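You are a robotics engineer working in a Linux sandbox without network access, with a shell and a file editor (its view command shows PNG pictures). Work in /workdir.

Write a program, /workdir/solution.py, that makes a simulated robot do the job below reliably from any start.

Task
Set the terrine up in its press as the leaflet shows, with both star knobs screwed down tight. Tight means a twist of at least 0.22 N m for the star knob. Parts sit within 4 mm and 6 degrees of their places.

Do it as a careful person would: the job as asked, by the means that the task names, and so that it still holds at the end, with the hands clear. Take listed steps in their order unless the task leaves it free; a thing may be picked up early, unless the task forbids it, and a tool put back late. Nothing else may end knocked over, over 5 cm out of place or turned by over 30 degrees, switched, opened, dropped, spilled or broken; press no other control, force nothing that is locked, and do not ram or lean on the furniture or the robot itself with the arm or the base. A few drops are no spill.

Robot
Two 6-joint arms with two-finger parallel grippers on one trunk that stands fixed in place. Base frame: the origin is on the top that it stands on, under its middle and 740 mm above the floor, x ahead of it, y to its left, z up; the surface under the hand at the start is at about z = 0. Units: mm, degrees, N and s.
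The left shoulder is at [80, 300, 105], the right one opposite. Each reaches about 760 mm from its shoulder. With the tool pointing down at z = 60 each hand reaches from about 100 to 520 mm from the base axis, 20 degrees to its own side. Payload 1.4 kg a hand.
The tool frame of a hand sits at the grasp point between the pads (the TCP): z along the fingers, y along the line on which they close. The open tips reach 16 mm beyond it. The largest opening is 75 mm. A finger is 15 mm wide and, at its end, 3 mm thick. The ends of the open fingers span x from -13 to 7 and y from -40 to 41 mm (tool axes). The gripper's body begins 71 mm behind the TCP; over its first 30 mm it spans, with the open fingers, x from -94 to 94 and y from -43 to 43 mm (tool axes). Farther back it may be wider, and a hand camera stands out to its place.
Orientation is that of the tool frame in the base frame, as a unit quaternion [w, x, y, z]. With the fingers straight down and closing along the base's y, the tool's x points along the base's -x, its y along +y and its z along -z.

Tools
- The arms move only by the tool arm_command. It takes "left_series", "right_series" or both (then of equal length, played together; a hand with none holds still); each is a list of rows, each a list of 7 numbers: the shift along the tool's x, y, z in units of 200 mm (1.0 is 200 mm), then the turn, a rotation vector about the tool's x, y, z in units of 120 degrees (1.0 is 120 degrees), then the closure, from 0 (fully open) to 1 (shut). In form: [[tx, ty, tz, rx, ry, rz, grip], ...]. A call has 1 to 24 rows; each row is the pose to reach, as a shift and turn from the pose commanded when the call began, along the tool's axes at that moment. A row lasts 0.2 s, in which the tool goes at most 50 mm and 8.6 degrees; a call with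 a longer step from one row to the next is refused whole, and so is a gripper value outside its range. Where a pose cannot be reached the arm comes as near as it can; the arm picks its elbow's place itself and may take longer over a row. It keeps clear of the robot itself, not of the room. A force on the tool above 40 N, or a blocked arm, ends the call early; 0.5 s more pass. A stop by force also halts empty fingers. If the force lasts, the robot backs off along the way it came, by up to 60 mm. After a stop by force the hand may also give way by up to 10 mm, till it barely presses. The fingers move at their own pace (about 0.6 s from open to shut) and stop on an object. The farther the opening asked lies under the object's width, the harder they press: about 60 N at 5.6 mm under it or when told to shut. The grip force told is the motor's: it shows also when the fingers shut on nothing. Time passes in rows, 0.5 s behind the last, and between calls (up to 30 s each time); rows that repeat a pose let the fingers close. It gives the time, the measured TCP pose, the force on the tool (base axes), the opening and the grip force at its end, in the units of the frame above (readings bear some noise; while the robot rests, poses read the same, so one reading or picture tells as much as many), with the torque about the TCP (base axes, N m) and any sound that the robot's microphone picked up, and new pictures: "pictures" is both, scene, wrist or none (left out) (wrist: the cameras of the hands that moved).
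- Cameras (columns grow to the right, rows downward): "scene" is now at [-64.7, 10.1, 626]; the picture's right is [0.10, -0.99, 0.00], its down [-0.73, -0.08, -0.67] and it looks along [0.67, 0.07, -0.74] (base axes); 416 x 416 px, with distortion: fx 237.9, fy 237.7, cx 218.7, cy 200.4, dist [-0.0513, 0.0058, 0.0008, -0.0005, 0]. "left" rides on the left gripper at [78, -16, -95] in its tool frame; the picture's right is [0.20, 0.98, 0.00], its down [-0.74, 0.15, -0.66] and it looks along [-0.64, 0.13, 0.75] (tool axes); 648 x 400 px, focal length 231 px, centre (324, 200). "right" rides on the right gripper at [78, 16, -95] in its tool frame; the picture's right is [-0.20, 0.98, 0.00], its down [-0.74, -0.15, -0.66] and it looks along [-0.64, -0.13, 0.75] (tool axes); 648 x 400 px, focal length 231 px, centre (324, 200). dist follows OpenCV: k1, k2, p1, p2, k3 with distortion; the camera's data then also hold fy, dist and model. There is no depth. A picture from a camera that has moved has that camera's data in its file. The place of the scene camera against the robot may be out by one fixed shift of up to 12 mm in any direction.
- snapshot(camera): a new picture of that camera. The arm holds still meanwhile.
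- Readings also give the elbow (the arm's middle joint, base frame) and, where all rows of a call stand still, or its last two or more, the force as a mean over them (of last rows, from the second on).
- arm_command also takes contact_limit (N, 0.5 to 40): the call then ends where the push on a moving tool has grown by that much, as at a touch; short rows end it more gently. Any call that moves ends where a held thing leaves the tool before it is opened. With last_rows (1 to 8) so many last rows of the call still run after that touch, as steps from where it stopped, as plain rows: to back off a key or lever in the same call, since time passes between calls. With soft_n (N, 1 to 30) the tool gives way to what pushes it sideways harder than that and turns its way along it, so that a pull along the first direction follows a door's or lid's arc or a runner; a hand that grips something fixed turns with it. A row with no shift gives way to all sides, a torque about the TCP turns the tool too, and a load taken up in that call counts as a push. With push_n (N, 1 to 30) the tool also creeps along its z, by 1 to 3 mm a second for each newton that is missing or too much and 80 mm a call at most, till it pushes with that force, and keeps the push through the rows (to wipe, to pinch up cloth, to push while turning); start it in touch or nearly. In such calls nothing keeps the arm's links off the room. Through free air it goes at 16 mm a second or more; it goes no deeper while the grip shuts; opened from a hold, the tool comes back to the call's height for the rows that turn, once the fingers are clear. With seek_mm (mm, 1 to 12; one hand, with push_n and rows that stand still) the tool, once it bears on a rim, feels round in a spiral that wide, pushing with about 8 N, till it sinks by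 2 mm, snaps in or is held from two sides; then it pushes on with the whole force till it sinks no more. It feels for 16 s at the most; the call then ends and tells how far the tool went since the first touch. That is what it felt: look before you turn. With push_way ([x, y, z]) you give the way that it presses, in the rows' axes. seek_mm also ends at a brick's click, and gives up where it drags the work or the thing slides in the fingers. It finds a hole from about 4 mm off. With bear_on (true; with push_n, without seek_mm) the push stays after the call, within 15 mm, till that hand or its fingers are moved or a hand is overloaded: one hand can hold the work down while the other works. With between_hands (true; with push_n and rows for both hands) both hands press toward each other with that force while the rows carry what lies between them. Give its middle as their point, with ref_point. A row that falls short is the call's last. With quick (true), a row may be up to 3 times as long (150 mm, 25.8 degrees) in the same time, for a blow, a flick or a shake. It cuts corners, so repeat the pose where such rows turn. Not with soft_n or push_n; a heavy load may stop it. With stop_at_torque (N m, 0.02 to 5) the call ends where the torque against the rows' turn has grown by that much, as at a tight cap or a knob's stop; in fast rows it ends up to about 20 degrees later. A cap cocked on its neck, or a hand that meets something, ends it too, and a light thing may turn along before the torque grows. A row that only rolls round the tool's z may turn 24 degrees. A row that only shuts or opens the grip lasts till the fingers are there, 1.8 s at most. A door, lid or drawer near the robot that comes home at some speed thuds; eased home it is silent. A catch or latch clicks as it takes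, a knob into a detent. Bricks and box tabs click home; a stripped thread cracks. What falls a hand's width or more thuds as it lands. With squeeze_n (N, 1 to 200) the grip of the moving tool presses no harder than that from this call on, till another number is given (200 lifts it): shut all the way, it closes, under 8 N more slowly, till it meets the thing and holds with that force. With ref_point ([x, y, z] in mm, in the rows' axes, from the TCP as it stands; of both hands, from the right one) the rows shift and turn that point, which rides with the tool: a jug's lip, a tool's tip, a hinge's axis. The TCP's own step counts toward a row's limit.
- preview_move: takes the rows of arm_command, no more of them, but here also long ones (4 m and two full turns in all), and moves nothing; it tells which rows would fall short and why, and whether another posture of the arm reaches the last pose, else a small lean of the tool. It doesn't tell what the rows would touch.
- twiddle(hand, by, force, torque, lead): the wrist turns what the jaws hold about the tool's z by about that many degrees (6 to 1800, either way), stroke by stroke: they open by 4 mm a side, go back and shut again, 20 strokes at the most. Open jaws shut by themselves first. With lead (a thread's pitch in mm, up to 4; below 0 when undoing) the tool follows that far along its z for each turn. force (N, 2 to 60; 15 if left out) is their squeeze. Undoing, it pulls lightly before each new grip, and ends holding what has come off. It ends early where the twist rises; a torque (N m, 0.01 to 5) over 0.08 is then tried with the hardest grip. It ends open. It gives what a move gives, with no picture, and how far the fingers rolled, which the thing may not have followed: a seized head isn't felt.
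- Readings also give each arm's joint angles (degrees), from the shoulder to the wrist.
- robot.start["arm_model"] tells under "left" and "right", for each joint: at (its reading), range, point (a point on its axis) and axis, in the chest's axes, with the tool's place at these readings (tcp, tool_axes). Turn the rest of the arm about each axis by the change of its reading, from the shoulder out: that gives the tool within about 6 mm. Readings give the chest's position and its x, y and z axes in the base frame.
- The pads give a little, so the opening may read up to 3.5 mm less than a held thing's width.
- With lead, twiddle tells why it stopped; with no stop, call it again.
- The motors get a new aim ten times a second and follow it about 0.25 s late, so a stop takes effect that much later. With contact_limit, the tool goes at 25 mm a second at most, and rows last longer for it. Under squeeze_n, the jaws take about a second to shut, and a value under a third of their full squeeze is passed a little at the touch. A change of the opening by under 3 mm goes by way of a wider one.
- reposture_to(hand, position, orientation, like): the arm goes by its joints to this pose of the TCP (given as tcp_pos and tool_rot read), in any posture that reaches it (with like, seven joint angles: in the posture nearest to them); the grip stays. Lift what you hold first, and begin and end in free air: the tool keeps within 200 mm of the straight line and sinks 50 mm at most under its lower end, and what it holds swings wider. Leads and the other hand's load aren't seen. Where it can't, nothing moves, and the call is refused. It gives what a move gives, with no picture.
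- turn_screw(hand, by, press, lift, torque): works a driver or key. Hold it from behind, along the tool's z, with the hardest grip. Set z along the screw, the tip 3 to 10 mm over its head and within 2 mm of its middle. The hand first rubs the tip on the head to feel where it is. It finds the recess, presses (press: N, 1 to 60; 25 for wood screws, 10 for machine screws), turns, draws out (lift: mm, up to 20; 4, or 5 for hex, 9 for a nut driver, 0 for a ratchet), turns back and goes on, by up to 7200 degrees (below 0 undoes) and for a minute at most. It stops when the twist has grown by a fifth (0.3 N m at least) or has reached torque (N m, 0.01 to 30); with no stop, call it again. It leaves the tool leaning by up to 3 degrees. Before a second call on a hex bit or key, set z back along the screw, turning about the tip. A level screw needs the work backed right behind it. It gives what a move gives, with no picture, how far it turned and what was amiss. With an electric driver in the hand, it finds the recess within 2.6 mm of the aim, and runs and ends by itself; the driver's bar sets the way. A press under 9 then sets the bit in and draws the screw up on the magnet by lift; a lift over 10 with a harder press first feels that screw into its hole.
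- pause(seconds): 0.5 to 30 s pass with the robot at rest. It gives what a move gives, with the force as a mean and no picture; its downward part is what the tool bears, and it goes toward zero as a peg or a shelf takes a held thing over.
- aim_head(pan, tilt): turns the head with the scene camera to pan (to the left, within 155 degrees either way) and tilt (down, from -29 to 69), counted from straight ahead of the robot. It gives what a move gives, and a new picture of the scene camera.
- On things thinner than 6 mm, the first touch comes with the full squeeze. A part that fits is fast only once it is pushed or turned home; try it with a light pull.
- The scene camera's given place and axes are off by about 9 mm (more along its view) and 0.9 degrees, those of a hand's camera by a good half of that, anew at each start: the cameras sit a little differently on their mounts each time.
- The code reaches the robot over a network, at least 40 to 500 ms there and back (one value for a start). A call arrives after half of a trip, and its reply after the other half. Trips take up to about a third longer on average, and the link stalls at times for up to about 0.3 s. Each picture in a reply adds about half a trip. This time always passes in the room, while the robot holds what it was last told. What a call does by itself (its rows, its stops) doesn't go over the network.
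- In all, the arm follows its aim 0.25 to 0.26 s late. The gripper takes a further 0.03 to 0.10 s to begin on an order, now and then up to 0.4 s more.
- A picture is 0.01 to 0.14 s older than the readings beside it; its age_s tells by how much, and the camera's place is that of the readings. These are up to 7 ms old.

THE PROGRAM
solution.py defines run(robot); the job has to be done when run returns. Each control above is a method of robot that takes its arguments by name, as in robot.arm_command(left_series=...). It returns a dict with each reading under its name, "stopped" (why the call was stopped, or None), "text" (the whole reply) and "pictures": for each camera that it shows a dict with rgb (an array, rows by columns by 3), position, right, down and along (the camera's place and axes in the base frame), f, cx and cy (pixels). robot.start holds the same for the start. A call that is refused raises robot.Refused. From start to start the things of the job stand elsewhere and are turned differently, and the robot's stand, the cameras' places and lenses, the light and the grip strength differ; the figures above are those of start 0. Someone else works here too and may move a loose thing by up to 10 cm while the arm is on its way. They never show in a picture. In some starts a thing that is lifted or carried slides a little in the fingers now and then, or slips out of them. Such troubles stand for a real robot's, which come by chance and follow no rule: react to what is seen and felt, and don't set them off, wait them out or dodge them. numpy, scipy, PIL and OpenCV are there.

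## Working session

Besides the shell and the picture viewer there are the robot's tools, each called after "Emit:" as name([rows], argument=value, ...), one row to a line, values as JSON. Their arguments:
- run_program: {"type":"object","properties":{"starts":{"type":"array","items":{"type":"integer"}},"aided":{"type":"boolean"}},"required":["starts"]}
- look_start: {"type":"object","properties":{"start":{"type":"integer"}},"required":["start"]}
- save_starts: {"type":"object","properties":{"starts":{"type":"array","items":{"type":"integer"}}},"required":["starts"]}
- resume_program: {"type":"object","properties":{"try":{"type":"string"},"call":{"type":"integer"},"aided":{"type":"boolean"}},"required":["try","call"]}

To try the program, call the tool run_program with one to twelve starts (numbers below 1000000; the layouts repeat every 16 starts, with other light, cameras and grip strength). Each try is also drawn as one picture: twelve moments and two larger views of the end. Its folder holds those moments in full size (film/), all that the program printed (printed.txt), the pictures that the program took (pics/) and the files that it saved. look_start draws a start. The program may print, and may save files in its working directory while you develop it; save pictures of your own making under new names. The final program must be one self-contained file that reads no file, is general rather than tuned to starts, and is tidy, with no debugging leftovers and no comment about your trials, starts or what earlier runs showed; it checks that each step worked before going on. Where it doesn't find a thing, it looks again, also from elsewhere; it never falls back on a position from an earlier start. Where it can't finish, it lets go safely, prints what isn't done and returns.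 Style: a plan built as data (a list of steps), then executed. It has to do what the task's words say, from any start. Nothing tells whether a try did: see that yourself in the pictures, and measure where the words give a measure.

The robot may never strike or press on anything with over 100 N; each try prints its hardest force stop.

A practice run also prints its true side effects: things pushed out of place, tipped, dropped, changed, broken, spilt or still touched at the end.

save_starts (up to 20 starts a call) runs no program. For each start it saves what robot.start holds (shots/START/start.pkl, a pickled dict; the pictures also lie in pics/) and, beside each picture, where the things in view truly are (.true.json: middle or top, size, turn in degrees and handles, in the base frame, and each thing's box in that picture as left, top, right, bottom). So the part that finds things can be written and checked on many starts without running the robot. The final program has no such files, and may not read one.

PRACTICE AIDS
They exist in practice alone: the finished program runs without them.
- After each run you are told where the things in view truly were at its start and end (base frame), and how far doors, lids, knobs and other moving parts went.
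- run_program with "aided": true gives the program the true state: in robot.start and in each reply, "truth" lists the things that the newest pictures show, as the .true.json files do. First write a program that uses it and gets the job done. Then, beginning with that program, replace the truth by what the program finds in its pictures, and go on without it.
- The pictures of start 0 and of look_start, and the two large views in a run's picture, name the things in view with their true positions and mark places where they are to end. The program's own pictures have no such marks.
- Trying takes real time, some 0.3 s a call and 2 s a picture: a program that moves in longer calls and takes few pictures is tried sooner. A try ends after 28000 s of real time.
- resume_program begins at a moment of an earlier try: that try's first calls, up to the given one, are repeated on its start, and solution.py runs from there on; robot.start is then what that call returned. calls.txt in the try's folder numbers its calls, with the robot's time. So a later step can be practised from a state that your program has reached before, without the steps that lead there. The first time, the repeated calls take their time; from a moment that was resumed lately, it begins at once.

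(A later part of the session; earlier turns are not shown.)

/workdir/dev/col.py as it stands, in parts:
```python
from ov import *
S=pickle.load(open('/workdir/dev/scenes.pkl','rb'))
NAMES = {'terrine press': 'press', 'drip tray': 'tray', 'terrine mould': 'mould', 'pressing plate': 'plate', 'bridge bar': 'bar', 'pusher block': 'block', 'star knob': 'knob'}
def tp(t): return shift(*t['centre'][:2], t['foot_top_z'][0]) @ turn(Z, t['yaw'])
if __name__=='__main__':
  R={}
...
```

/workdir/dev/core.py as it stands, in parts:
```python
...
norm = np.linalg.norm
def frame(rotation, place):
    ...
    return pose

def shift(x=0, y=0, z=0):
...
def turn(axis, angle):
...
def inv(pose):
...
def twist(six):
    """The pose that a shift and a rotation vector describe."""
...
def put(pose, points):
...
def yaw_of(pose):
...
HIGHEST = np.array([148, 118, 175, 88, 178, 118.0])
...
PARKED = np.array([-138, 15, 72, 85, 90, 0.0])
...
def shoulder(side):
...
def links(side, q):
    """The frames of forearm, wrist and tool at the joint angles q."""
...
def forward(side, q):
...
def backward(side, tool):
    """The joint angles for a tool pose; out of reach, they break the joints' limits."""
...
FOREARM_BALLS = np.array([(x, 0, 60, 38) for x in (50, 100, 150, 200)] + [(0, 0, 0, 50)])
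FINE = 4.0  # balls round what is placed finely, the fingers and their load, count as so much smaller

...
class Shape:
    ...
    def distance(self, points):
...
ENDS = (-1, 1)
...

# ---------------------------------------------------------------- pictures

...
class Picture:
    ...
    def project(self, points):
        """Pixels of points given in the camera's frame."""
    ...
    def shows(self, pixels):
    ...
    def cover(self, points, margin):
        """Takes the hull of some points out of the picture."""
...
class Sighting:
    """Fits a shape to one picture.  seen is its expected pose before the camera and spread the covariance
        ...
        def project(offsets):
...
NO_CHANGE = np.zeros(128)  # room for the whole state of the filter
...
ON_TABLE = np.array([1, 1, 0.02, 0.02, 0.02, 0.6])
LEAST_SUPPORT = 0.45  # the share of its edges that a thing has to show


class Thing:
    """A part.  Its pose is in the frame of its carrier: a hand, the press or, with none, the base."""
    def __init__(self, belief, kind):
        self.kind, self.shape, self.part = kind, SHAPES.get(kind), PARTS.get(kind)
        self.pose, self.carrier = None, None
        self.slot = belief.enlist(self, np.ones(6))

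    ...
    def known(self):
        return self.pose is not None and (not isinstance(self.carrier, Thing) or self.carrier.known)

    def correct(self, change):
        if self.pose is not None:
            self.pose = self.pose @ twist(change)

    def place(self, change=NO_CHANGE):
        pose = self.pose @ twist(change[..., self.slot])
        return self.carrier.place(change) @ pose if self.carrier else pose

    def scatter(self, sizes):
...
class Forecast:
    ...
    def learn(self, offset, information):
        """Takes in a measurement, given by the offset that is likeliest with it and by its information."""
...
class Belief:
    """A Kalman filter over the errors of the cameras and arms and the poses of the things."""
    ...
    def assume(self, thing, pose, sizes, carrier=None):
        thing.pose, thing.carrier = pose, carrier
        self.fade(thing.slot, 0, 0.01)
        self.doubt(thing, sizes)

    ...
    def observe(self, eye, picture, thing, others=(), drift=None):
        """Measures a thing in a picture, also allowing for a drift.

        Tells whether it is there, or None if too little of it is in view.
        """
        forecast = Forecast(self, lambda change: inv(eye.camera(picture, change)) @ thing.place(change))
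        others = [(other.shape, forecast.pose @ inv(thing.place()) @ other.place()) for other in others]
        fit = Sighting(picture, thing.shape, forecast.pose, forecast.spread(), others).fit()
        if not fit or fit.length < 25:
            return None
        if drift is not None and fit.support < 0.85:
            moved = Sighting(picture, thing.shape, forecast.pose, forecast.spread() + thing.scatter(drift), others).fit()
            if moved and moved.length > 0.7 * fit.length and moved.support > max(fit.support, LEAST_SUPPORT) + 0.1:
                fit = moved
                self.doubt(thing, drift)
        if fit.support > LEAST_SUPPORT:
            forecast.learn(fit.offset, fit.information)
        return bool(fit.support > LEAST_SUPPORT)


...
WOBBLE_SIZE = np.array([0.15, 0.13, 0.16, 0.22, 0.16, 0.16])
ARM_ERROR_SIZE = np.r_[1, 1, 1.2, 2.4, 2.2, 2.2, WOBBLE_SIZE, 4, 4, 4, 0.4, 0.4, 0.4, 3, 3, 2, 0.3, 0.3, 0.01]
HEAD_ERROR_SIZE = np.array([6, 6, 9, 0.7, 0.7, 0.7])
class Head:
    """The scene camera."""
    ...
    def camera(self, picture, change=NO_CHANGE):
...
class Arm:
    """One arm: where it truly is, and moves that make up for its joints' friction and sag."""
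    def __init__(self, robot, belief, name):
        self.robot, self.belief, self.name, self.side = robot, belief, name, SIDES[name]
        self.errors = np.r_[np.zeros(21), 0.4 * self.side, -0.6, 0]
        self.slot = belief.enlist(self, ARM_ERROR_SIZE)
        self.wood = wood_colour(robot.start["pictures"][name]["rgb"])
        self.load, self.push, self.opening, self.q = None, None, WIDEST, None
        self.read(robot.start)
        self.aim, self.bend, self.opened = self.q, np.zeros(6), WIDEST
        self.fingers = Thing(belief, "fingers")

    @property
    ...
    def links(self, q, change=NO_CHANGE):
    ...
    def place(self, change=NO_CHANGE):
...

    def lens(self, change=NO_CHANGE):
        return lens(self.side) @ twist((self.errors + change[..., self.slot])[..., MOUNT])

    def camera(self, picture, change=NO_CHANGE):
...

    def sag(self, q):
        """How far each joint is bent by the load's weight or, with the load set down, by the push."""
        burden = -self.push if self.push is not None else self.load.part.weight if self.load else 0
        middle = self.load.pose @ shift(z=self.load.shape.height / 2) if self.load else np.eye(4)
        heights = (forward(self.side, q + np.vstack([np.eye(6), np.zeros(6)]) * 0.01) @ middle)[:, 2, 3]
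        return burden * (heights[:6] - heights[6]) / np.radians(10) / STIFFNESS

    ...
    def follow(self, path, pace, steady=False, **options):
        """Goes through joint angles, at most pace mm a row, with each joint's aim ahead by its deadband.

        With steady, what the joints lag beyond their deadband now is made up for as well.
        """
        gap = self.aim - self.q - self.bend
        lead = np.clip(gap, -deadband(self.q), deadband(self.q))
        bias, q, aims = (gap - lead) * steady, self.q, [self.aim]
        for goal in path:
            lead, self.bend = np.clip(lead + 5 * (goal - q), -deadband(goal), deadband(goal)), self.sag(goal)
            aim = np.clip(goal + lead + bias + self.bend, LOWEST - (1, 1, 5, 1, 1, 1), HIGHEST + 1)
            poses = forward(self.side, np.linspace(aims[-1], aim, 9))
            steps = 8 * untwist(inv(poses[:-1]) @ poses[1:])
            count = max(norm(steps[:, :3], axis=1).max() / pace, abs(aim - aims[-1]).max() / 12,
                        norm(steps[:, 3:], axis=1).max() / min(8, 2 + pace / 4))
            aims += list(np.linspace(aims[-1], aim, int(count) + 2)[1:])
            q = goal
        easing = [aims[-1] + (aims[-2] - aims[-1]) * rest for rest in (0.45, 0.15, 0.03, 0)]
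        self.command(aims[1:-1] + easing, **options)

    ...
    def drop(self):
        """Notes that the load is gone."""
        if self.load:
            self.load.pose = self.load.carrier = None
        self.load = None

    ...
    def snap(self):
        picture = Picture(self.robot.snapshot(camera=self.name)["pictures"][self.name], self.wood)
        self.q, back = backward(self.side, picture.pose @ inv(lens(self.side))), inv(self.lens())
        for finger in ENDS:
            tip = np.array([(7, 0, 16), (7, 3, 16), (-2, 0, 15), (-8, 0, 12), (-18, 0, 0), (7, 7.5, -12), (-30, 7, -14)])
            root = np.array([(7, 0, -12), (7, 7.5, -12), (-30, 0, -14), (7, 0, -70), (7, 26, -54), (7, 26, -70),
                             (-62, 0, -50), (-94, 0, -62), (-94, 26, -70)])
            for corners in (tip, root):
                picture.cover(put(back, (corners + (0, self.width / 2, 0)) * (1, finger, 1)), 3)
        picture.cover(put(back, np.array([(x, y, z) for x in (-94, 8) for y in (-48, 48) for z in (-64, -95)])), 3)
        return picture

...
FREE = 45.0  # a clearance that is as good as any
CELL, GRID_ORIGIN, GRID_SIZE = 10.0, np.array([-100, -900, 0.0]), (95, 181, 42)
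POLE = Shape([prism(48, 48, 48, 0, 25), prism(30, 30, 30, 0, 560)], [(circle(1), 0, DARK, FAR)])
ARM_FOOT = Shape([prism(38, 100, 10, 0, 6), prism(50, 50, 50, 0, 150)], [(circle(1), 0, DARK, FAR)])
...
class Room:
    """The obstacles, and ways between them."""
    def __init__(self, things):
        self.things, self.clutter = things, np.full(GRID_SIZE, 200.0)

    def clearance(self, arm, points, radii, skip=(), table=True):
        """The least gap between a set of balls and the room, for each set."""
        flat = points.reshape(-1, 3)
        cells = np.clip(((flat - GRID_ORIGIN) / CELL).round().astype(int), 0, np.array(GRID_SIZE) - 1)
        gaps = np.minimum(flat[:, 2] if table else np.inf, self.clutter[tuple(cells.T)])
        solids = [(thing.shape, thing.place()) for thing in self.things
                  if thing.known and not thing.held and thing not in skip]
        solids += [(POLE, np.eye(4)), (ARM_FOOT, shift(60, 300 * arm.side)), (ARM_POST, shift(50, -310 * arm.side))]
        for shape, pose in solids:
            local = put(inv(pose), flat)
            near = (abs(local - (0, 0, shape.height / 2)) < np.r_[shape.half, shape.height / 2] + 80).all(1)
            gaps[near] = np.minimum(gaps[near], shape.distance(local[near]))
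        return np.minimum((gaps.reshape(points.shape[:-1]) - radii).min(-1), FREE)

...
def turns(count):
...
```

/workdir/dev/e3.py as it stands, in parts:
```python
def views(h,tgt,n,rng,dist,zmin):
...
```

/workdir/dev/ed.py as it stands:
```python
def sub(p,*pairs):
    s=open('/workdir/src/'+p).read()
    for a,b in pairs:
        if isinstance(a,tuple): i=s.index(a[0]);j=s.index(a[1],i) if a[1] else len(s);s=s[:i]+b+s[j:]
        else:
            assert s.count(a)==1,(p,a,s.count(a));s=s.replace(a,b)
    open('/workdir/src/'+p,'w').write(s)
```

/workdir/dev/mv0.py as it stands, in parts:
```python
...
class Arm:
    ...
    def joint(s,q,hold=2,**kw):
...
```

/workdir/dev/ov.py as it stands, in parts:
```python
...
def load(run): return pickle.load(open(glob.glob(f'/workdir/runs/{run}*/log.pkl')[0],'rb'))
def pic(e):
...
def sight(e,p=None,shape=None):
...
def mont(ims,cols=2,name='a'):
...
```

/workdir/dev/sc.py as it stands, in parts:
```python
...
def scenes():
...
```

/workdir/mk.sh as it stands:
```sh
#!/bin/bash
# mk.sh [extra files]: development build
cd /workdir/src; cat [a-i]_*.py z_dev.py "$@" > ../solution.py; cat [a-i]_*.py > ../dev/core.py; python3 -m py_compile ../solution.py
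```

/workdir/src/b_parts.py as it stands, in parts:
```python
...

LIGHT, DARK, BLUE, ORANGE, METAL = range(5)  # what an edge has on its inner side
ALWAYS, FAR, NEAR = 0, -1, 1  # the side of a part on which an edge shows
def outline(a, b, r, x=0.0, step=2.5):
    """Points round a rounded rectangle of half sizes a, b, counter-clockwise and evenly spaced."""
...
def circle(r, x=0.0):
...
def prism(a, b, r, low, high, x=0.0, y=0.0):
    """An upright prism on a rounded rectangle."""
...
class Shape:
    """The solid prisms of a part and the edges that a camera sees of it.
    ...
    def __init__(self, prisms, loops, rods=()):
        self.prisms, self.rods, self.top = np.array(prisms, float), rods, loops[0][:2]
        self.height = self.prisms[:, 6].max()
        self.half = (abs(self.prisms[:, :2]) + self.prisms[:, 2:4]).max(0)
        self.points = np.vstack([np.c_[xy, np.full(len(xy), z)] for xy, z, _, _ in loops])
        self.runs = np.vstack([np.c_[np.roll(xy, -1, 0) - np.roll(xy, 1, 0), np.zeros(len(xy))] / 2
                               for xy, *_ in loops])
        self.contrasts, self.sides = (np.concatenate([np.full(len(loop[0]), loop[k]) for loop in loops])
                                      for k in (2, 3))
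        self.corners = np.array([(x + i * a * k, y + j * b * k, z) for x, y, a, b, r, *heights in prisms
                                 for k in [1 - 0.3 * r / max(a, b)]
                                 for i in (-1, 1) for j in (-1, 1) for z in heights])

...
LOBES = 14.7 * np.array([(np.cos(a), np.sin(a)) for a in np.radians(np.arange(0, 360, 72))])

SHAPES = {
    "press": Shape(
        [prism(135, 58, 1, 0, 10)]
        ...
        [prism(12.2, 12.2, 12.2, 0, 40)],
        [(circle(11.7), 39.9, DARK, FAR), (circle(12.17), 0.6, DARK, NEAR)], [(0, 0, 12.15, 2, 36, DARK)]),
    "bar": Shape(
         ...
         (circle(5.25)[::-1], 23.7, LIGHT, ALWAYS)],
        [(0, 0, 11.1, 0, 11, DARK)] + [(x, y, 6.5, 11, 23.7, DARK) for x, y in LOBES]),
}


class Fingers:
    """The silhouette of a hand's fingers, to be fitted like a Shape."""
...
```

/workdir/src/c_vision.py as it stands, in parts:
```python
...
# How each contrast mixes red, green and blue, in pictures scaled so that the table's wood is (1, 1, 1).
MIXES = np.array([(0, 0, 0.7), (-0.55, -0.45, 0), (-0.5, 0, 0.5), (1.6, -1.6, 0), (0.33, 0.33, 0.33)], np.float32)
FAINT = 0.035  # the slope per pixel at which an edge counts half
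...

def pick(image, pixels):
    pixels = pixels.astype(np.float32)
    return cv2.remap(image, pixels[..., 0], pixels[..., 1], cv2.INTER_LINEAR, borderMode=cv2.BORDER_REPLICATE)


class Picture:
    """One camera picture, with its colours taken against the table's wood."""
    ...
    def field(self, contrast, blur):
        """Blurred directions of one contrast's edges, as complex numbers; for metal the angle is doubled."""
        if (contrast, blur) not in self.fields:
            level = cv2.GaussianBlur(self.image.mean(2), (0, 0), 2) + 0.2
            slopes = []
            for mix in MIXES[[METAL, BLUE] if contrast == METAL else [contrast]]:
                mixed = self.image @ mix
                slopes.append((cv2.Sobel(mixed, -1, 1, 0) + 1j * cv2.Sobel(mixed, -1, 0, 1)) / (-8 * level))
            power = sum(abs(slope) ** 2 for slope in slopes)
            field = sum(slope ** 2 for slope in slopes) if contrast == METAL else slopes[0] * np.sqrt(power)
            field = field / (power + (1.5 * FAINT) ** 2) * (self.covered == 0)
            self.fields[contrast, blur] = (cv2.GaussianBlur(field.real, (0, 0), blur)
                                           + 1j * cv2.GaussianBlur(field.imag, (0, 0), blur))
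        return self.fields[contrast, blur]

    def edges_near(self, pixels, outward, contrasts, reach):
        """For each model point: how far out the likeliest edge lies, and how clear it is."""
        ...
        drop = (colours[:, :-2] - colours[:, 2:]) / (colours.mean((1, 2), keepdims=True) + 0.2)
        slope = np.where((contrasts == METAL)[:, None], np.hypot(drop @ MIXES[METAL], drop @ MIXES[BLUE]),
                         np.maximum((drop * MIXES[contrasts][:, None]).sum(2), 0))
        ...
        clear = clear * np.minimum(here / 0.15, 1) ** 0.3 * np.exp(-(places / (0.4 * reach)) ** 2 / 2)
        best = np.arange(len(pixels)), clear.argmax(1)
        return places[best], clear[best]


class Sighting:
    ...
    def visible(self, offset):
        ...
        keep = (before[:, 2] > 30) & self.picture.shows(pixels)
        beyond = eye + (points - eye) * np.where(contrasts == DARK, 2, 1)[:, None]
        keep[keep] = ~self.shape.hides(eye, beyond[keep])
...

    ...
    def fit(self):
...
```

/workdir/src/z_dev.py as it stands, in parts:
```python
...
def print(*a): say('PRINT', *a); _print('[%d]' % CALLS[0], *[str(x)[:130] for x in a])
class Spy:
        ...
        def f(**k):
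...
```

```bash
cd /workdir/dev; python3 - <<'E'
from ed import sub
sub('b_parts.py',
 ('''        self.runs = np.vstack([np.c_[np.roll(xy, -1, 0) - np.roll(xy, 1, 0), np.zeros(len(xy))] / 2
                               for xy, *_ in loops])
''','''        self.runs = np.vstack([(np.roll(loop, -1, 0) - np.roll(loop, 1, 0)) / 2 for loop in loops_in_space])
'''),
 ('''        self.points = np.vstack([np.c_[xy, np.full(len(xy), z)] for xy, z, _, _ in loops])
''','''        loops_in_space = [np.c_[xy, np.full(len(xy), z)] for xy, z, _, _ in loops]
        self.points = np.vstack(loops_in_space)
'''),
 ('self.prisms, self.rods, self.top = np.array(prisms, float), rods, loops[0][:2]','self.prisms, self.rods = np.array(prisms, float), rods'),
 ('''        [(circle(11.7), 39.9, DARK, FAR), (circle(12.17), 0.6, DARK, NEAR)], [(0, 0, 12.15, 2, 36, DARK)]),''',
  '''        [(circle(11.7), 39.9, BLUE, FAR), (circle(12.17), 0.6, BLUE, NEAR)], [(0, 0, 12.15, 2, 36, BLUE)]),'''),
 ('''for x, y in LOBES]),
}''','''for x, y in LOBES]),
    "leaflet": Shape(
        [prism(215, (190 - y) / 2, 1, 0, y * CARD_SLOPE, y=(190 + y) / 2 - 20) for y in np.linspace(13, 153, 12)],
        [(CARD + (0, 56.5), (CARD[:, 1] + 76.5) * CARD_SLOPE, LIGHT, ALWAYS)]),
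}'''),
 ('''
SHAPES = {''','''CARD, CARD_SLOPE = outline(215, 76.5, 1, step=6), np.sqrt(3)  # a leaflet leans back on its struts

SHAPES = {'''),
 ('np.where(contrasts == DARK, 2, 1)','x') if False else ('LIGHT, DARK, BLUE, ORANGE, METAL = range(5)','LIGHT, DARK, BLUE, ORANGE, METAL, COOL = range(6)'))
sub('c_vision.py',
 ('''MIXES = np.array([(0, 0, 0.7), (-0.55, -0.45, 0), (-0.5, 0, 0.5), (1.6, -1.6, 0), (0.33, 0.33, 0.33)], np.float32)''',
  '''MIXES = np.array([(0, 0, 0.7), (-0.55, -0.45, 0), (-0.75, -0.3, 0.25), (1.6, -1.6, 0), (0.33, 0.33, 0.33),
                  (-0.5, 0, 0.5)], np.float32)'''),
 ('MIXES[[METAL, BLUE] if','MIXES[[METAL, COOL] if'),('drop @ MIXES[BLUE]','drop @ MIXES[COOL]'),
 ('np.where(contrasts == DARK, 2, 1)','np.where(np.isin(contrasts, (DARK, BLUE)), 2, 1)'))
E
../mk.sh; cat > tb.py <<'E'
import ov,core
from ov import *
E=[(r,e) for r in sorted(glob.glob('/workdir/runs/015*')) for e in load(r.split('/')[-1]) if e['kind']=='obs' and e['thing']=='block' and not ('start17' in r and e['n']>155)]
P=[pic(e) for r,e in E]
for mix in [(-0.55,-0.45,0),(-0.75,-0.3,0.25),(-0.7,-0.3,0.4),(-0.8,0,0.3),(-0.6,-0.2,0.5),(-0.5,0,0.5)]:
    core.MIXES[BLUE]=mix;R=[]
    for (r,e),p in zip(E,P):
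        p.fields={};f=sight(e,p).fit()
        R.append(np.r_[f.support,f.offset-e['fit'][0],e['held']])
    R=np.array(R);print(mix,'support',np.percentile(R[:,0],[0,3,10,50]),'diff held',R[R[:,7]>0,1:4].std(0),abs(R[R[:,7]>0,1:4]).max(0),R[R[:,7]>0,3].mean().round(2),'free',R[R[:,7]==0,1:4].std(0),abs(R[R[:,7]==0,1:4]).max(0))
E
python3 tb.py
```

```text
(-0.55, -0.45, 0) support [0.61 0.74 0.78 0.91] diff held [0. 0. 0.] [0.01 0.01 0.01] 0.0 free [0.01 0.   0.  ] [0.06 0.01 0.02]
(-0.75, -0.3, 0.25) support [0.69 0.79 0.83 0.93] diff held [0.03 0.03 0.02] [0.11 0.09 0.06] -0.02 free [0.04 0.04 0.02] [0.1  0.11 0.1 ]
(-0.7, -0.3, 0.4) support [0.69 0.81 0.84 0.92] diff held [0.06 0.07 0.08] [0.27 0.19 0.49] -0.04 free [0.07 0.08 0.04] [0.17 0.25 0.14]
(-0.8, 0, 0.3) support [0.68 0.78 0.81 0.91] diff held [0.07 0.09 0.08] [0.25 0.21 0.46] -0.05 free [0.08 0.1  0.04] [0.2  0.29 0.13]
(-0.6, -0.2, 0.5) support [0.57 0.61 0.67 0.82] diff held [0.17 0.2  0.17] [0.52 0.54 0.62] -0.2 free [0.18 0.2  0.1 ] [0.4  0.5  0.29]
(-0.5, 0, 0.5) support [0.22 0.26 0.3  0.57] diff held [0.43 0.53 0.57] [1.14 1.38 1.27] -0.5 free [0.49 0.48 0.32] [1.01 1.22 1.06]
```

```bash
cd /workdir/dev; python3 - <<'E'
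from ed import sub
sub('c_vision.py',
 ('(-0.75, -0.3, 0.25)','(-0.72, -0.3, 0.33)'),
 ('''def pick(image, pixels):''','''def ramp(value, none, full):
    return np.clip((value - none) / (full - none), 0, 1)


def likeness(colours, tint):
    """How far colours, taken against the wood, are grey or white (LIGHT), DARK, BLUE or ORANGE."""
    red, green, blue = np.moveaxis(np.log(colours + 0.03), -1, 0)
    cool, bright = blue - red, colours.mean(-1)
    if tint == LIGHT:
        return ramp(cool, 0.1, 0.26) * ramp(cool, 0.85, 0.6) * ramp(2 * green - red - blue, 0.4, 0.2) * ramp(bright, 0.3, 0.5)
    if tint == DARK:
        return ramp(bright, 0.65, 0.35) * ramp(cool, 1.2, 0.7)
    return ramp(cool, 0.4, 0.8) * ramp(blue - green, 0.15, 0.35) if tint == BLUE else ramp(red - green, 0.08, 0.22)


def pick(image, pixels):'''),
 ('''        best = np.arange(len(pixels)), clear.argmax(1)''','''        if BLUE in contrasts:
            clear *= likeness(colours[:, np.maximum(np.arange(len(steps) - 4) - 3, 0)], BLUE)
        best = np.arange(len(pixels)), clear.argmax(1)'''))
E
../mk.sh; cat > tb.py <<'E'
import ov,core
from ov import *
E=[(r,e) for r in sorted(glob.glob('/workdir/runs/015*')) for e in load(r.split('/')[-1]) if e['kind']=='obs' and e['thing']=='block' and not ('start17' in r and e['n']>155)]
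R=[]
for (r,e) in E:
    p=pic(e);S=sight(e,p);f=S.fit();S.spread=S.spread+np.diag([4,4,5,6,6,1.])**2;g=S.fit()
    R.append(np.r_[f.support,f.offset-e['fit'][0],e['held']])
    if g.support>f.support+0.03 or f.support<0.7: print(r[-2:],e['n'],f.support,g.support,g.offset)
R=np.array(R);print('support',np.percentile(R[:,0],[0,3,10,50]),'diff held',R[R[:,7]>0,1:4].std(0),abs(R[R[:,7]>0,1:4]).max(0),R[R[:,7]>0,3].mean().round(2),'free',R[R[:,7]==0,1:4].std(0),abs(R[R[:,7]==0,1:4]).max(0))
S=pickle.load(open('scenes.pkl','rb'));ims=[]
for r,i in (('016_start42',2),('015_start22',2),('016_start33',1),('015_start27',0)):
    e=S[r][i];p=Picture(e['data'],e['wood'])
    o=sum(likeness(p.image,t)[...,None]*np.array(c) for t,c in ((LIGHT,(170,170,170)),(DARK,(0,160,0)),(BLUE,(0,60,255)),(ORANGE,(255,60,0))))
    ims+=[cv2.resize(x[60:330].clip(0,255).astype(np.uint8),None,fx=1.5,fy=1.5) for x in (o,)]
mont(ims,2)
E
python3 tb.py
```

```text
16 112 0.6934039551518405 0.7213000594855475 [ 6.08  3.34  9.66 -3.48  0.12  0.01]
16 138 0.6883042569262732 0.7023960990414262 [-0.11 -0.24 -0.28 -1.79 -0.81  0.  ]
17 143 0.6282561116253218 0.6502640465471046 [ 2.93 -4.43  1.36 -0.57 -0.27 -0.01]
17 153 0.7786192558952177 0.8477707635540476 [-0.64 -0.19 -0.32 -0.91  0.68 -0.  ]
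17 155 0.710639870300033 0.7737378154151325 [ 1.59 -0.68  0.66 -0.22 -2.86  0.  ]
23 121 0.6073710879026727 0.613017077340655 [ 0.11 -0.   -0.15 -0.12 -0.37 -0.  ]
23 123 0.5696140784408716 0.5695945460217955 [-0.18  0.16 -0.11  0.35  1.67  0.  ]
23 142 0.6202228313288811 0.6227971082716203 [-0.73 -0.67  0.75 -0.15  0.13  0.  ]
23 144 0.5958305994133765 0.6001204322951252 [-0.42 -0.24  0.18  1.14  0.06  0.  ]
24 123 0.6576042314841725 0.6602153973075131 [-0.83  0.99  0.46  0.28  1.74 -0.01]
24 126 0.5730816691782169 0.5660632316971048 [-0.53  0.81  0.31  1.03 -0.53 -0.  ]
24 151 0.6796836517805975 0.6857273994283197 [0.45 0.66 0.88 0.41 0.41 0.  ]
24 153 0.6574514489644601 0.6565878049744072 [ 0.07  0.32 -0.01  1.29  0.21 -0.  ]
26 171 0.573250113934947 0.5990686911636444 [ 0.27  0.01  2.41 -1.34  0.53 -0.  ]
26 173 0.5807434112628933 0.5824170596876077 [-0.55 -0.37  0.08 -1.28  1.56  0.  ]
26 175 0.5634199115624132 0.5700907935191517 [-0.24  0.08 -0.35 -0.18  1.71  0.  ]
31 132 0.8615880187616547 0.8994346192118019 [ 0.11 -0.02 -0.07  0.87  0.35 -0.  ]
support [0.56 0.58 0.69 0.9 ] diff held [0.06 0.07 0.11] [0.25 0.18 0.42] -0.02 free [0.05 0.06 0.03] [0.13 0.15 0.11]
```

View /workdir/v/a.png

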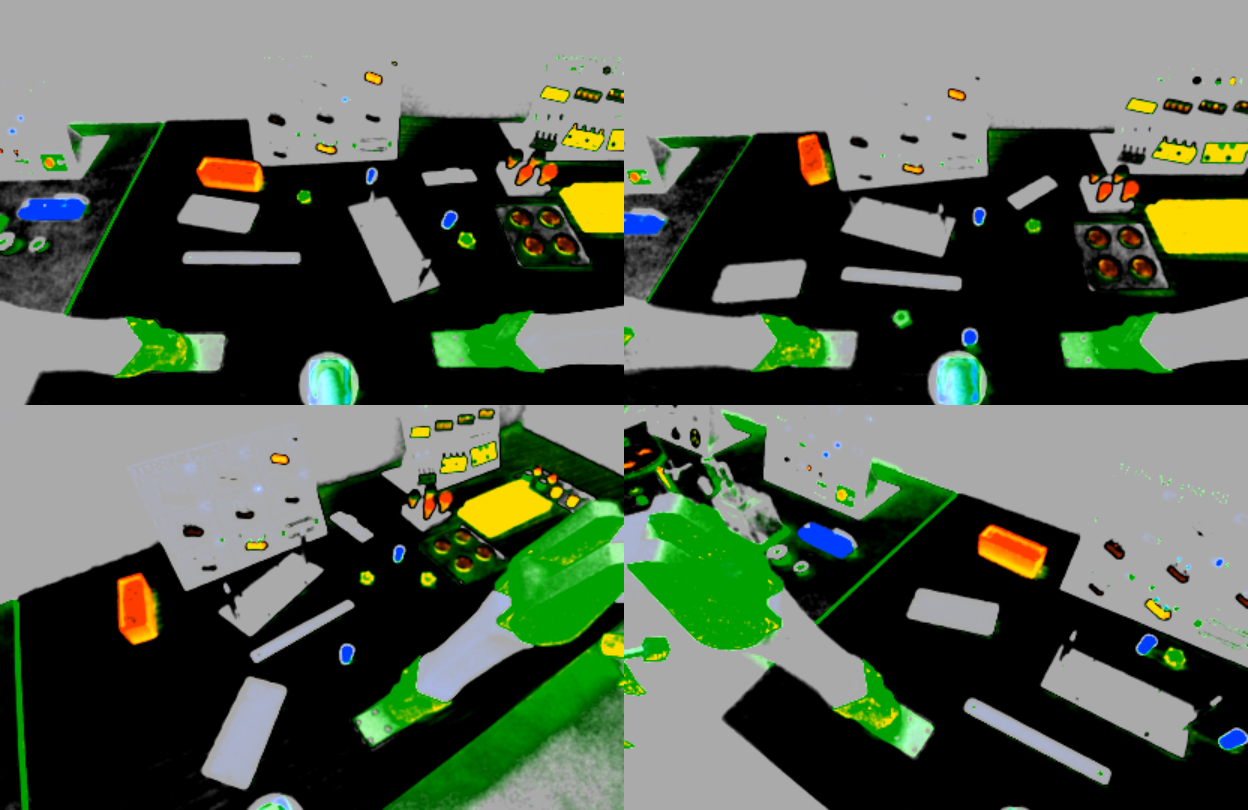

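```bash
cd /workdir/dev; python3 - <<'E'
from ed import sub
sub('c_vision.py',
 ('''            clear *= likeness(colours[:, np.maximum(np.arange(len(steps) - 4) - 3, 0)], BLUE)
''','''            inside = colours[:, np.maximum(np.arange(len(steps) - 4) - 4, 0)]
            clear *= ramp(inside[..., 2] / (inside[..., 0] + 0.01), 1.3, 1.7)
'''),
 ('''        return ramp(cool, 0.1, 0.26) * ramp(cool, 0.85, 0.6) * ramp(2 * green - red - blue, 0.4, 0.2) * ramp(bright, 0.3, 0.5)
''','''        grey = ramp(cool, 0.1, 0.26) * ramp(cool, 0.85, 0.6) * ramp(2 * green - red - blue, 0.4, 0.2)
        return grey * ramp(bright, 0.3, 0.5)
'''),
 ('ramp(bright, 0.65, 0.35)','ramp(bright, 0.55, 0.3)'),
 ('''    return ramp(cool, 0.4, 0.8) * ramp(blue - green, 0.15, 0.35) if tint == BLUE else ramp(red - green, 0.08, 0.22)''',
  '''    if tint == BLUE:
        return ramp(cool, 0.5, 0.85) * ramp(blue - green, 0.15, 0.35)
    return ramp(red - green, 0.08, 0.22)'''))
sub('d_belief.py',
 ('''LEAST_SUPPORT = 0.45  # the share of its edges that a thing has to show
''','''LEAST_SUPPORT, NO_SUPPORT = 0.4, 0.27  # the shares of its edges that show a thing to be there, or not
'''),
 ('self.pose, self.carrier = None, None\n','self.pose, self.carrier, self.found = np.eye(4), None, False\n'),
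 ('return self.pose is not None and (not','return self.found and (not'),
 ('''        if self.pose is not None:
            self.pose = self.pose @ twist(change)
''','''        self.pose = self.pose @ twist(change)

    def forget(self):
        """Keeps only where it was last believed to be."""
        self.pose, self.carrier, self.found = self.place(), None, False
'''),
 ('thing.pose, thing.carrier = pose, carrier\n','thing.pose, thing.carrier, thing.found = pose, carrier, True\n'),
 ('''        Tells whether it is there, or None if too little of it is in view.''','''        Tells whether it is there, or None if the picture leaves that open.'''),
 ('''        if not fit or fit.length < 25:''','''        if not fit or fit.length < 20:'''),
 ('''max(fit.support, LEAST_SUPPORT) + 0.1:''','''max(fit.support, 0.45) + 0.1:'''),
 ('''            forecast.learn(fit.offset, fit.information)
        return bool(fit.support > LEAST_SUPPORT)''','''            forecast.learn(fit.offset, fit.information)
            return True
        return None if fit.support > NO_SUPPORT else False'''))
sub('e_arm.py',
 ('4, 4, 4, 0.4, 0.4, 0.4, 3','5, 5, 6, 0.45, 0.45, 0.45, 3'),
 ('''        self.fingers = Thing(belief, "fingers")
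''','''        self.fingers, self.mounts = Thing(belief, "fingers"), []
        self.note_mount(robot.start["pictures"][name])
'''),
 ('''    def lens(self, change=NO_CHANGE):
        return lens(self.side) @ twist(''','''    def note_mount(self, data):
        """Works out where on the tool the pictures' data put the camera."""
        self.mounts.append(put(inv(forward(self.side, self.q)), np.array([data["position"]]))[0])
        self.mount = frame(lens(self.side)[:3, :3], np.median(self.mounts, 0))

    def lens(self, change=NO_CHANGE):
        return self.mount @ twist('''),
 ('''        self.q, back = backward(self.side, picture.pose @ inv(lens(self.side))), inv(self.lens())
''','''        self.note_mount(picture.data)
        self.q, back = backward(self.side, picture.pose @ inv(self.mount)), inv(self.lens())
'''),
 ('''            self.load.pose = self.load.carrier = None''','''            self.load.forget()'''),
 ('LOWEST - (1, 1, 5, 1, 1, 1), HIGHEST + 1)','LOWEST - (1, 1, 5, 1, 1, 0), HIGHEST + (1, 1, 1, 1, 1, 0))'),
 ('''    def sag(self, q):''','''    def hulls(self):
        """Sets of points whose hulls hold the arm."""
        forearm, wrist, tool = self.links(self.q)
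        joints = [shift(z=-70) @ shoulder(self.side), shoulder(self.side), forearm, wrist @ shift(z=74),
                  tool @ shift(-20, 0, -110), tool @ shift(-10, 0, -20)]
        balls = [joint[:3, 3] + radius * BALL for joint, radius in zip(joints, (55, 55, 60, 75, 115, 50))]
        return [np.vstack(pair) for pair in zip(balls, balls[1:])]

    def sag(self, q):'''))
sub('a_geometry.py',
 ('''FINE = 4.0''','''BALL = np.array([way / norm(way) for way in product((-1, 0, 1), repeat=3) if any(way)])
FINE = 4.0'''))
sub('f_room.py',
 ('''CELL, GRID_ORIGIN, GRID_SIZE = 10.0, np.array([-100, -900, 0.0]), (95, 181, 42)
''','''CELL = 4.0
MAP = np.stack(np.meshgrid(np.arange(-60, 800, CELL), np.arange(-800, 800, CELL), 0, indexing="ij"), -1)[:, :, 0]
CLUTTER_HEIGHT = 100.0  # how tall unknown things are taken to be
'''),
 ('''        self.things, self.clutter = things, np.full(GRID_SIZE, 200.0)
''','''        self.things, self.clutter = things, np.full(MAP.shape[:2], 200.0)

    def note_clutter(self, taken):
        """Takes in on which cells of the map something unknown stands."""
        self.clutter = CELL * (ndimage.distance_transform_edt(~taken) - ndimage.distance_transform_edt(taken))

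    def clutter_gaps(self, points, radii):
        """The gaps to the unknown things.  Their height is a guess, so they are shunned but never bar the way."""
        cells = np.clip(((points - MAP[0, 0])[..., :2] / CELL).round().astype(int), 0, np.array(MAP.shape[:2]) - 1)
        beside = self.clutter[cells[..., 0], cells[..., 1]] + points[..., 2] / 6
        gaps = np.maximum(beside, points[..., 2] - CLUTTER_HEIGHT) - radii
        return np.maximum(gaps, np.clip(6.5 + gaps / 15, 3.5, 7))
'''),
 (('''        cells = np.clip(((flat''','''        solids = [(thing'''),'''        gaps = np.minimum(flat[:, 2] if table else np.inf, np.full(len(flat), 200.0))
'''),
 ('''        return np.minimum((gaps.reshape(points.shape[:-1]) - radii).min(-1), FREE)''',
  '''        gaps = np.minimum(gaps.reshape(points.shape[:-1]) - radii, self.clutter_gaps(points, radii))
        return np.minimum(gaps.min(-1), FREE)'''))
open('/workdir/src/h_survey.py','w').write('''

# ---------------------------------------------------------------- finding things

# How a thing shows from above: its tint, its half sizes, the two heights between which it is that wide,
# and its pose when it rests like that on the table at the origin.
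Look = namedtuple("Look", "tint a b heights rest")
LOOKS = {
    "leaflet": [Look(LIGHT, 215, 20, (0,), np.eye(4))],
    "press": [Look(LIGHT, 135, 58, (0, 10), np.eye(4))],
    "tray": [Look(LIGHT, 95, 42, (0, 20), np.eye(4))],
    "mould": [Look(ORANGE, 80, 28, (0, 60), np.eye(4))],
    "bar": [Look(LIGHT, 133, 14, (0, 12), np.eye(4))],
    "plate": [Look(LIGHT, 75, 23, (0, 9), np.eye(4))],
    "block": [Look(BLUE, 12, 12, (0, 40), np.eye(4))],
    "knob": [Look(DARK, 19, 19, (11, 24), np.eye(4))],
}
Find = namedtuple("Find", "merit pose")
SURE, LIKELY = 1.2, 0.95  # merits of a find: how well it fills its stencil plus the share of its edges seen


def stencil(look, yaw):
    """Weights that add up a footprint and take off what lies along its four sides."""
    margin = 9 + look.a / 10
    marks = CELL * np.arange(-(half := int((np.hypot(look.a, look.b) + margin) / CELL) + 1), half + 1)
    spots = abs(np.stack(np.meshgrid(marks, marks, indexing="ij"), -1) @ turn(Z, yaw)[:2, :2]) - (look.a, look.b)
    within, beyond = ramp(spots, 0, -CELL), ramp(spots, 1, 1 + CELL) * ramp(spots, margin + CELL, margin)
    inside, ends, sides = within.prod(-1), beyond[..., 0] * within[..., 1], within[..., 0] * beyond[..., 1]
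    return inside / inside.sum() - ends / ends.sum() / 2 - sides / sides.sum() / 2


def from_above(picture, camera, image, height):
    """An image of the picture's size, redrawn on the map at some height; what is not in view is nan."""
    points = put(inv(camera), MAP + (0, 0, height))
    pixels = picture.project(points)
    return np.where(picture.shows(pixels) & (points[..., 2] > 30), pick(image.astype(np.float32), pixels), np.nan)


def patches(picture, camera, look, count):
    """The places on the table at which a patch has the tint and outline of a thing, with how well it does."""
    tinted = likeness(picture.image, look.tint)
    solid = np.nan_to_num(np.min([from_above(picture, camera, tinted, z) for z in look.heights], 0), nan=0.4)
    yaws = np.arange(0, 180, 5 if look.a > 50 else 15) if look.a > look.b else [0]
    scores = np.array([cv2.filter2D(solid, -1, stencil(look, yaw)) for yaw in yaws])
    best = scores.max(0)
    peaks = np.argwhere((best == ndimage.maximum_filter(best, 9)) & (best > 0.3))
    peaks = sorted(map(tuple, peaks), key=lambda cell: -best[cell])[:count]
    return [(best[cell], shift(*MAP[cell]) @ turn(Z, yaws[scores[:, cell[0], cell[1]].argmax()])) for cell in peaks]


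class Survey:
    """Looks over pictures of the table for the things that are missing."""

    def __init__(self, belief, room):
        self.belief, self.room, self.finds = belief, room, {}

    @property
    def missing(self):
        return [thing for thing in self.room.things if not thing.found]

    def others(self, thing):
        return [other for other in self.room.things if other.known and other is not thing]

    def taken(self, thing, pose):
        """Whether a pose would put a thing into the middle of another."""
        middle = put(pose, np.array([(0, 0, 6.0)]))
        return any(other.shape.distance(put(inv(other.place()), middle))[0] < 0 for other in self.others(thing))

    def search(self, thing, picture, camera):
        """Fits a thing's edges to every patch that looks like it."""
        others = [(other.shape, inv(camera) @ other.place()) for other in self.others(thing)]
        for look in LOOKS[thing.kind]:
            for score, spot in patches(picture, camera, look, 5):
                for pose in spot @ turns(2) @ look.rest:
                    axes = np.kron(np.eye(2), pose[:3, :3].T)
                    sizes = (6, 6, 0.5, 0.3, 0.3, 25 if thing.kind == "knob" else 4)
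                    spread = (axes * np.square(sizes)) @ axes.T
                    fit = Sighting(picture, thing.shape, inv(camera) @ pose, spread, others).fit()
                    if fit and fit.length > 20:
                        yield Find(score + fit.support, pose @ twist(fit.offset))

    def adopt(self, thing, least):
        """Takes the best find as a thing's pose, if it has that much merit."""
        finds = [find for find in self.finds.get(thing.kind, []) if not self.taken(thing, find.pose)]
        merit, pose = max(finds, key=lambda find: find.merit, default=(0, None))
        if merit > least:
            self.belief.assume(thing, pose, ON_TABLE * 9)
        return merit > least

    def scan(self, eye, picture):
        """Checks and measures the known things in a picture, and looks for the others."""
        for thing in self.room.things:
            if thing.known and not thing.held:
                if self.belief.observe(eye, picture, thing, self.others(thing)) is False and not thing.carrier:
                    thing.forget()
        for thing in self.missing:
            self.finds.setdefault(thing.kind, []).extend(self.search(thing, picture, eye.camera(picture)))
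            if self.adopt(thing, SURE):
                self.belief.observe(eye, picture, thing, self.others(thing))

    def foreign(self, picture, camera):
        """The map of what is neither bare table nor a known thing, in one picture."""
        red, green, blue = np.moveaxis(np.log(cv2.GaussianBlur(picture.image, (0, 0), 0.8) + 0.03), -1, 0)
        bare = (abs(red - green) < 0.1) & (abs(blue - green + 0.05) < 0.2) & (green > -1.1)
        solids = [(thing.shape, thing.place()) for thing in self.room.things if thing.known]
        for shape, pose in solids + [(POLE, np.eye(4))] + [(ARM_FOOT, shift(60, 300 * s)) for s in ENDS]:
            for corners in shape.corners.reshape(-1, 8, 3):
                picture.cover(put(inv(camera) @ pose, corners), 5)
        return from_above(picture, camera, ~bare, 0)

    def map_clutter(self, views):
        maps = [self.foreign(picture, eye.camera(picture)) for eye, picture in views]
        taken = np.nan_to_num(np.fmin.reduce(maps)) > 0.5
        taken = ndimage.binary_fill_holes(ndimage.binary_closing(ndimage.binary_opening(taken, iterations=2), iterations=3))
        self.room.note_clutter(taken)
''')
E
../mk.sh; python3 tb.py | tail -4; cat > ts.py <<'E'
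from ov import *
import core,time
from col import NAMES,tp
S=pickle.load(open('/workdir/dev/scenes.pkl','rb'))
class R0:
    def __init__(s,e): s.start={'pictures':{'scene':e['data']}}
class FakeArm:
    def __init__(s,side): s.side=side;s.q=PARKED;s.links=lambda q:links(side,q)
def truths(E):
    seen={}
    for e in E:
        for t in e['truth']:
            if t['name'] in NAMES: seen[t['name'],tuple(t['centre'])]=t
    return list(seen.values())
def do(r,order=(2,0,1),show=False):
    E=S[r];b=Belief();h=Head(R0(E[2]),b);h.wood=E[0]['wood']
    things=[Thing(b,k) for k in ['leaflet','press','tray','mould','bar','plate','block','block','knob','knob','leaflet']]
    room=Room(things);sv=Survey(b,room);views=[];t0=time.time()
    for i in order:
        p=Picture(E[i]['data'],h.wood)
        for s in (1,-1):
            for hull in Arm.hulls(FakeArm(s)): p.cover(put(inv(h.camera(p)),hull),1)
        sv.scan(h,p);views.append((h,p))
    T=truths(E[:3]);out=[]
    for k in LOOKS:
        F=sv.finds.get(k,[]);tr=[t for t in T if NAMES[t['name']]==k]
        d=lambda f:min([norm(f.pose[:2,3]-t['centre'][:2]) for t in tr],default=999)
        if k=='leaflet': out.append(' '.join('L(%d,%d,%d)%.2f'%(*th.pose[:2,3],yaw_of(th.pose),max(f.merit for f in F if norm(f.pose[:2,3]-th.pose[:2,3])<40)) for th in things if th.kind==k and th.found)+'/%.2f'%max([f.merit for f in F if not sv.taken(None,f.pose)],default=0));continue
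        good=[max([f.merit for f in F if norm(f.pose[:2,3]-t['centre'][:2])<32],default=0) for t in tr]
        out.append('%s %s/%.2f'%(k[:2],','.join('%.2f'%g for g in good),max([f.merit for f in F if d(f)>=32 and not sv.taken(None,f.pose)],default=0)))
    err=[min([norm(th.pose[:2,3]-t['centre'][:2]) for t in T if NAMES[t['name']]==th.kind]) if th.found else -1 for th in things[1:-1]]
    print(r[-7:],*out,'err',np.array(err).round().astype(int),'%.0fs'%(time.time()-t0),flush=True)
    sv.map_clutter(views)
    if show:
        p=Picture(E[2]['data'],h.wood);cam=h.camera(p)
        im=np.nan_to_num(np.stack([from_above(p,cam,E[2]['data']['rgb'][...,c],0) for c in range(3)],-1)).astype(np.uint8).copy()
        im[room.clutter<0,0]=255
        for th in things:
            if th.found:
                for pt in put(th.pose,th.shape.points): cv2.circle(im,tuple(((pt-MAP[0,0])[1::-1]/CELL).round().astype(int).tolist()),0,(0,0,255))
        return cv2.resize(im[::-1,::-1],None,fx=1.55,fy=1.55)
if __name__=='__main__':
    rs=[r for r in S if r>='015' or r[:3]=='014']
    if len(sys.argv)>1: mont([do(r,show=True) for r in rs if r.split('start')[1] in sys.argv[1:]],2)
    else:
        from multiprocessing import Pool
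        Pool(2).map(do,rs)
E
python3 ts.py 22 42 33 41 16 36
```

```text
17 135 0.8650124792271382 0.9033518960747846 [ 0.36 -0.27  0.42 -2.01  0.46  0.  ]
17 153 0.7795516059209114 0.8482470720020504 [-0.63 -0.18 -0.33 -0.91  0.67 -0.  ]
17 155 0.710639870300033 0.7935677422661406 [ 1.66 -0.7   0.7  -0.15 -3.    0.  ]
support [0.69 0.74 0.79 0.92] diff held [0.05 0.05 0.07] [0.22 0.13 0.42] -0.03 free [0.05 0.06 0.03] [0.13 0.16 0.11]
start16 L(615,-56,-89)1.51/0.95 pr 1.72/0.91 tr 1.58/1.01 mo 1.64/0.72 ba 1.55/1.30 pl 1.44/1.00 bl 1.60,1.63/0.87 kn 1.59,1.60/1.01 err [6 6 9 7 8 8 9 6 7] 10s
start22 L(537,113,-83)1.52 L(557,-737,-91)1.26/0.89 pr 1.63/0.78 tr 1.30/0.84 mo 1.57/0.79 ba 1.91/0.00 pl 1.50/0.99 bl 1.63,1.48/1.04 kn 1.48,1.57/0.94 err [13 13 19 10 14  7 13 13  8] 9s
start33 L(604,-253,-89)1.61 L(564,734,-90)1.60/1.03 pr 1.61/0.93 tr 1.61/0.00 mo 1.67/0.00 ba 1.78/1.44 pl 1.51/0.90 bl 1.62,1.61/0.78 kn 1.61,1.66/0.87 err [ 8  3  8  7 12  6 12 10 10] 8s
start36 L(601,-98,-89)1.60 L(599,-98,-89)1.60/1.60 pr 1.63/1.03 tr 1.46/1.03 mo 1.80/0.64 ba 1.89/1.44 pl 1.50/1.09 bl 1.62,1.71/0.83 kn 1.58,1.57/0.83 err [5 5 5 3 5 3 3 4 3] 9s
start41 L(491,63,-84)1.59 L(489,63,-84)1.59/1.56 pr 1.70/0.88 tr 1.40/0.88 mo 1.80/0.69 ba 1.66/1.13 pl 1.56/0.99 bl 1.63,1.79/0.00 kn 1.70,1.65/1.00 err [ 7  9 12  4  7  4  6  3  6] 8s
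start42 L(608,5,-85)1.68/1.08 pr 1.61/1.10 tr 1.52/0.92 mo 1.78/0.76 ba 1.88/1.33 pl 1.51/1.02 bl 1.58,1.64/0.91 kn 1.73,1.65/1.09 err [ 5  9 10  6 10  8 10  7  8] 11s
```

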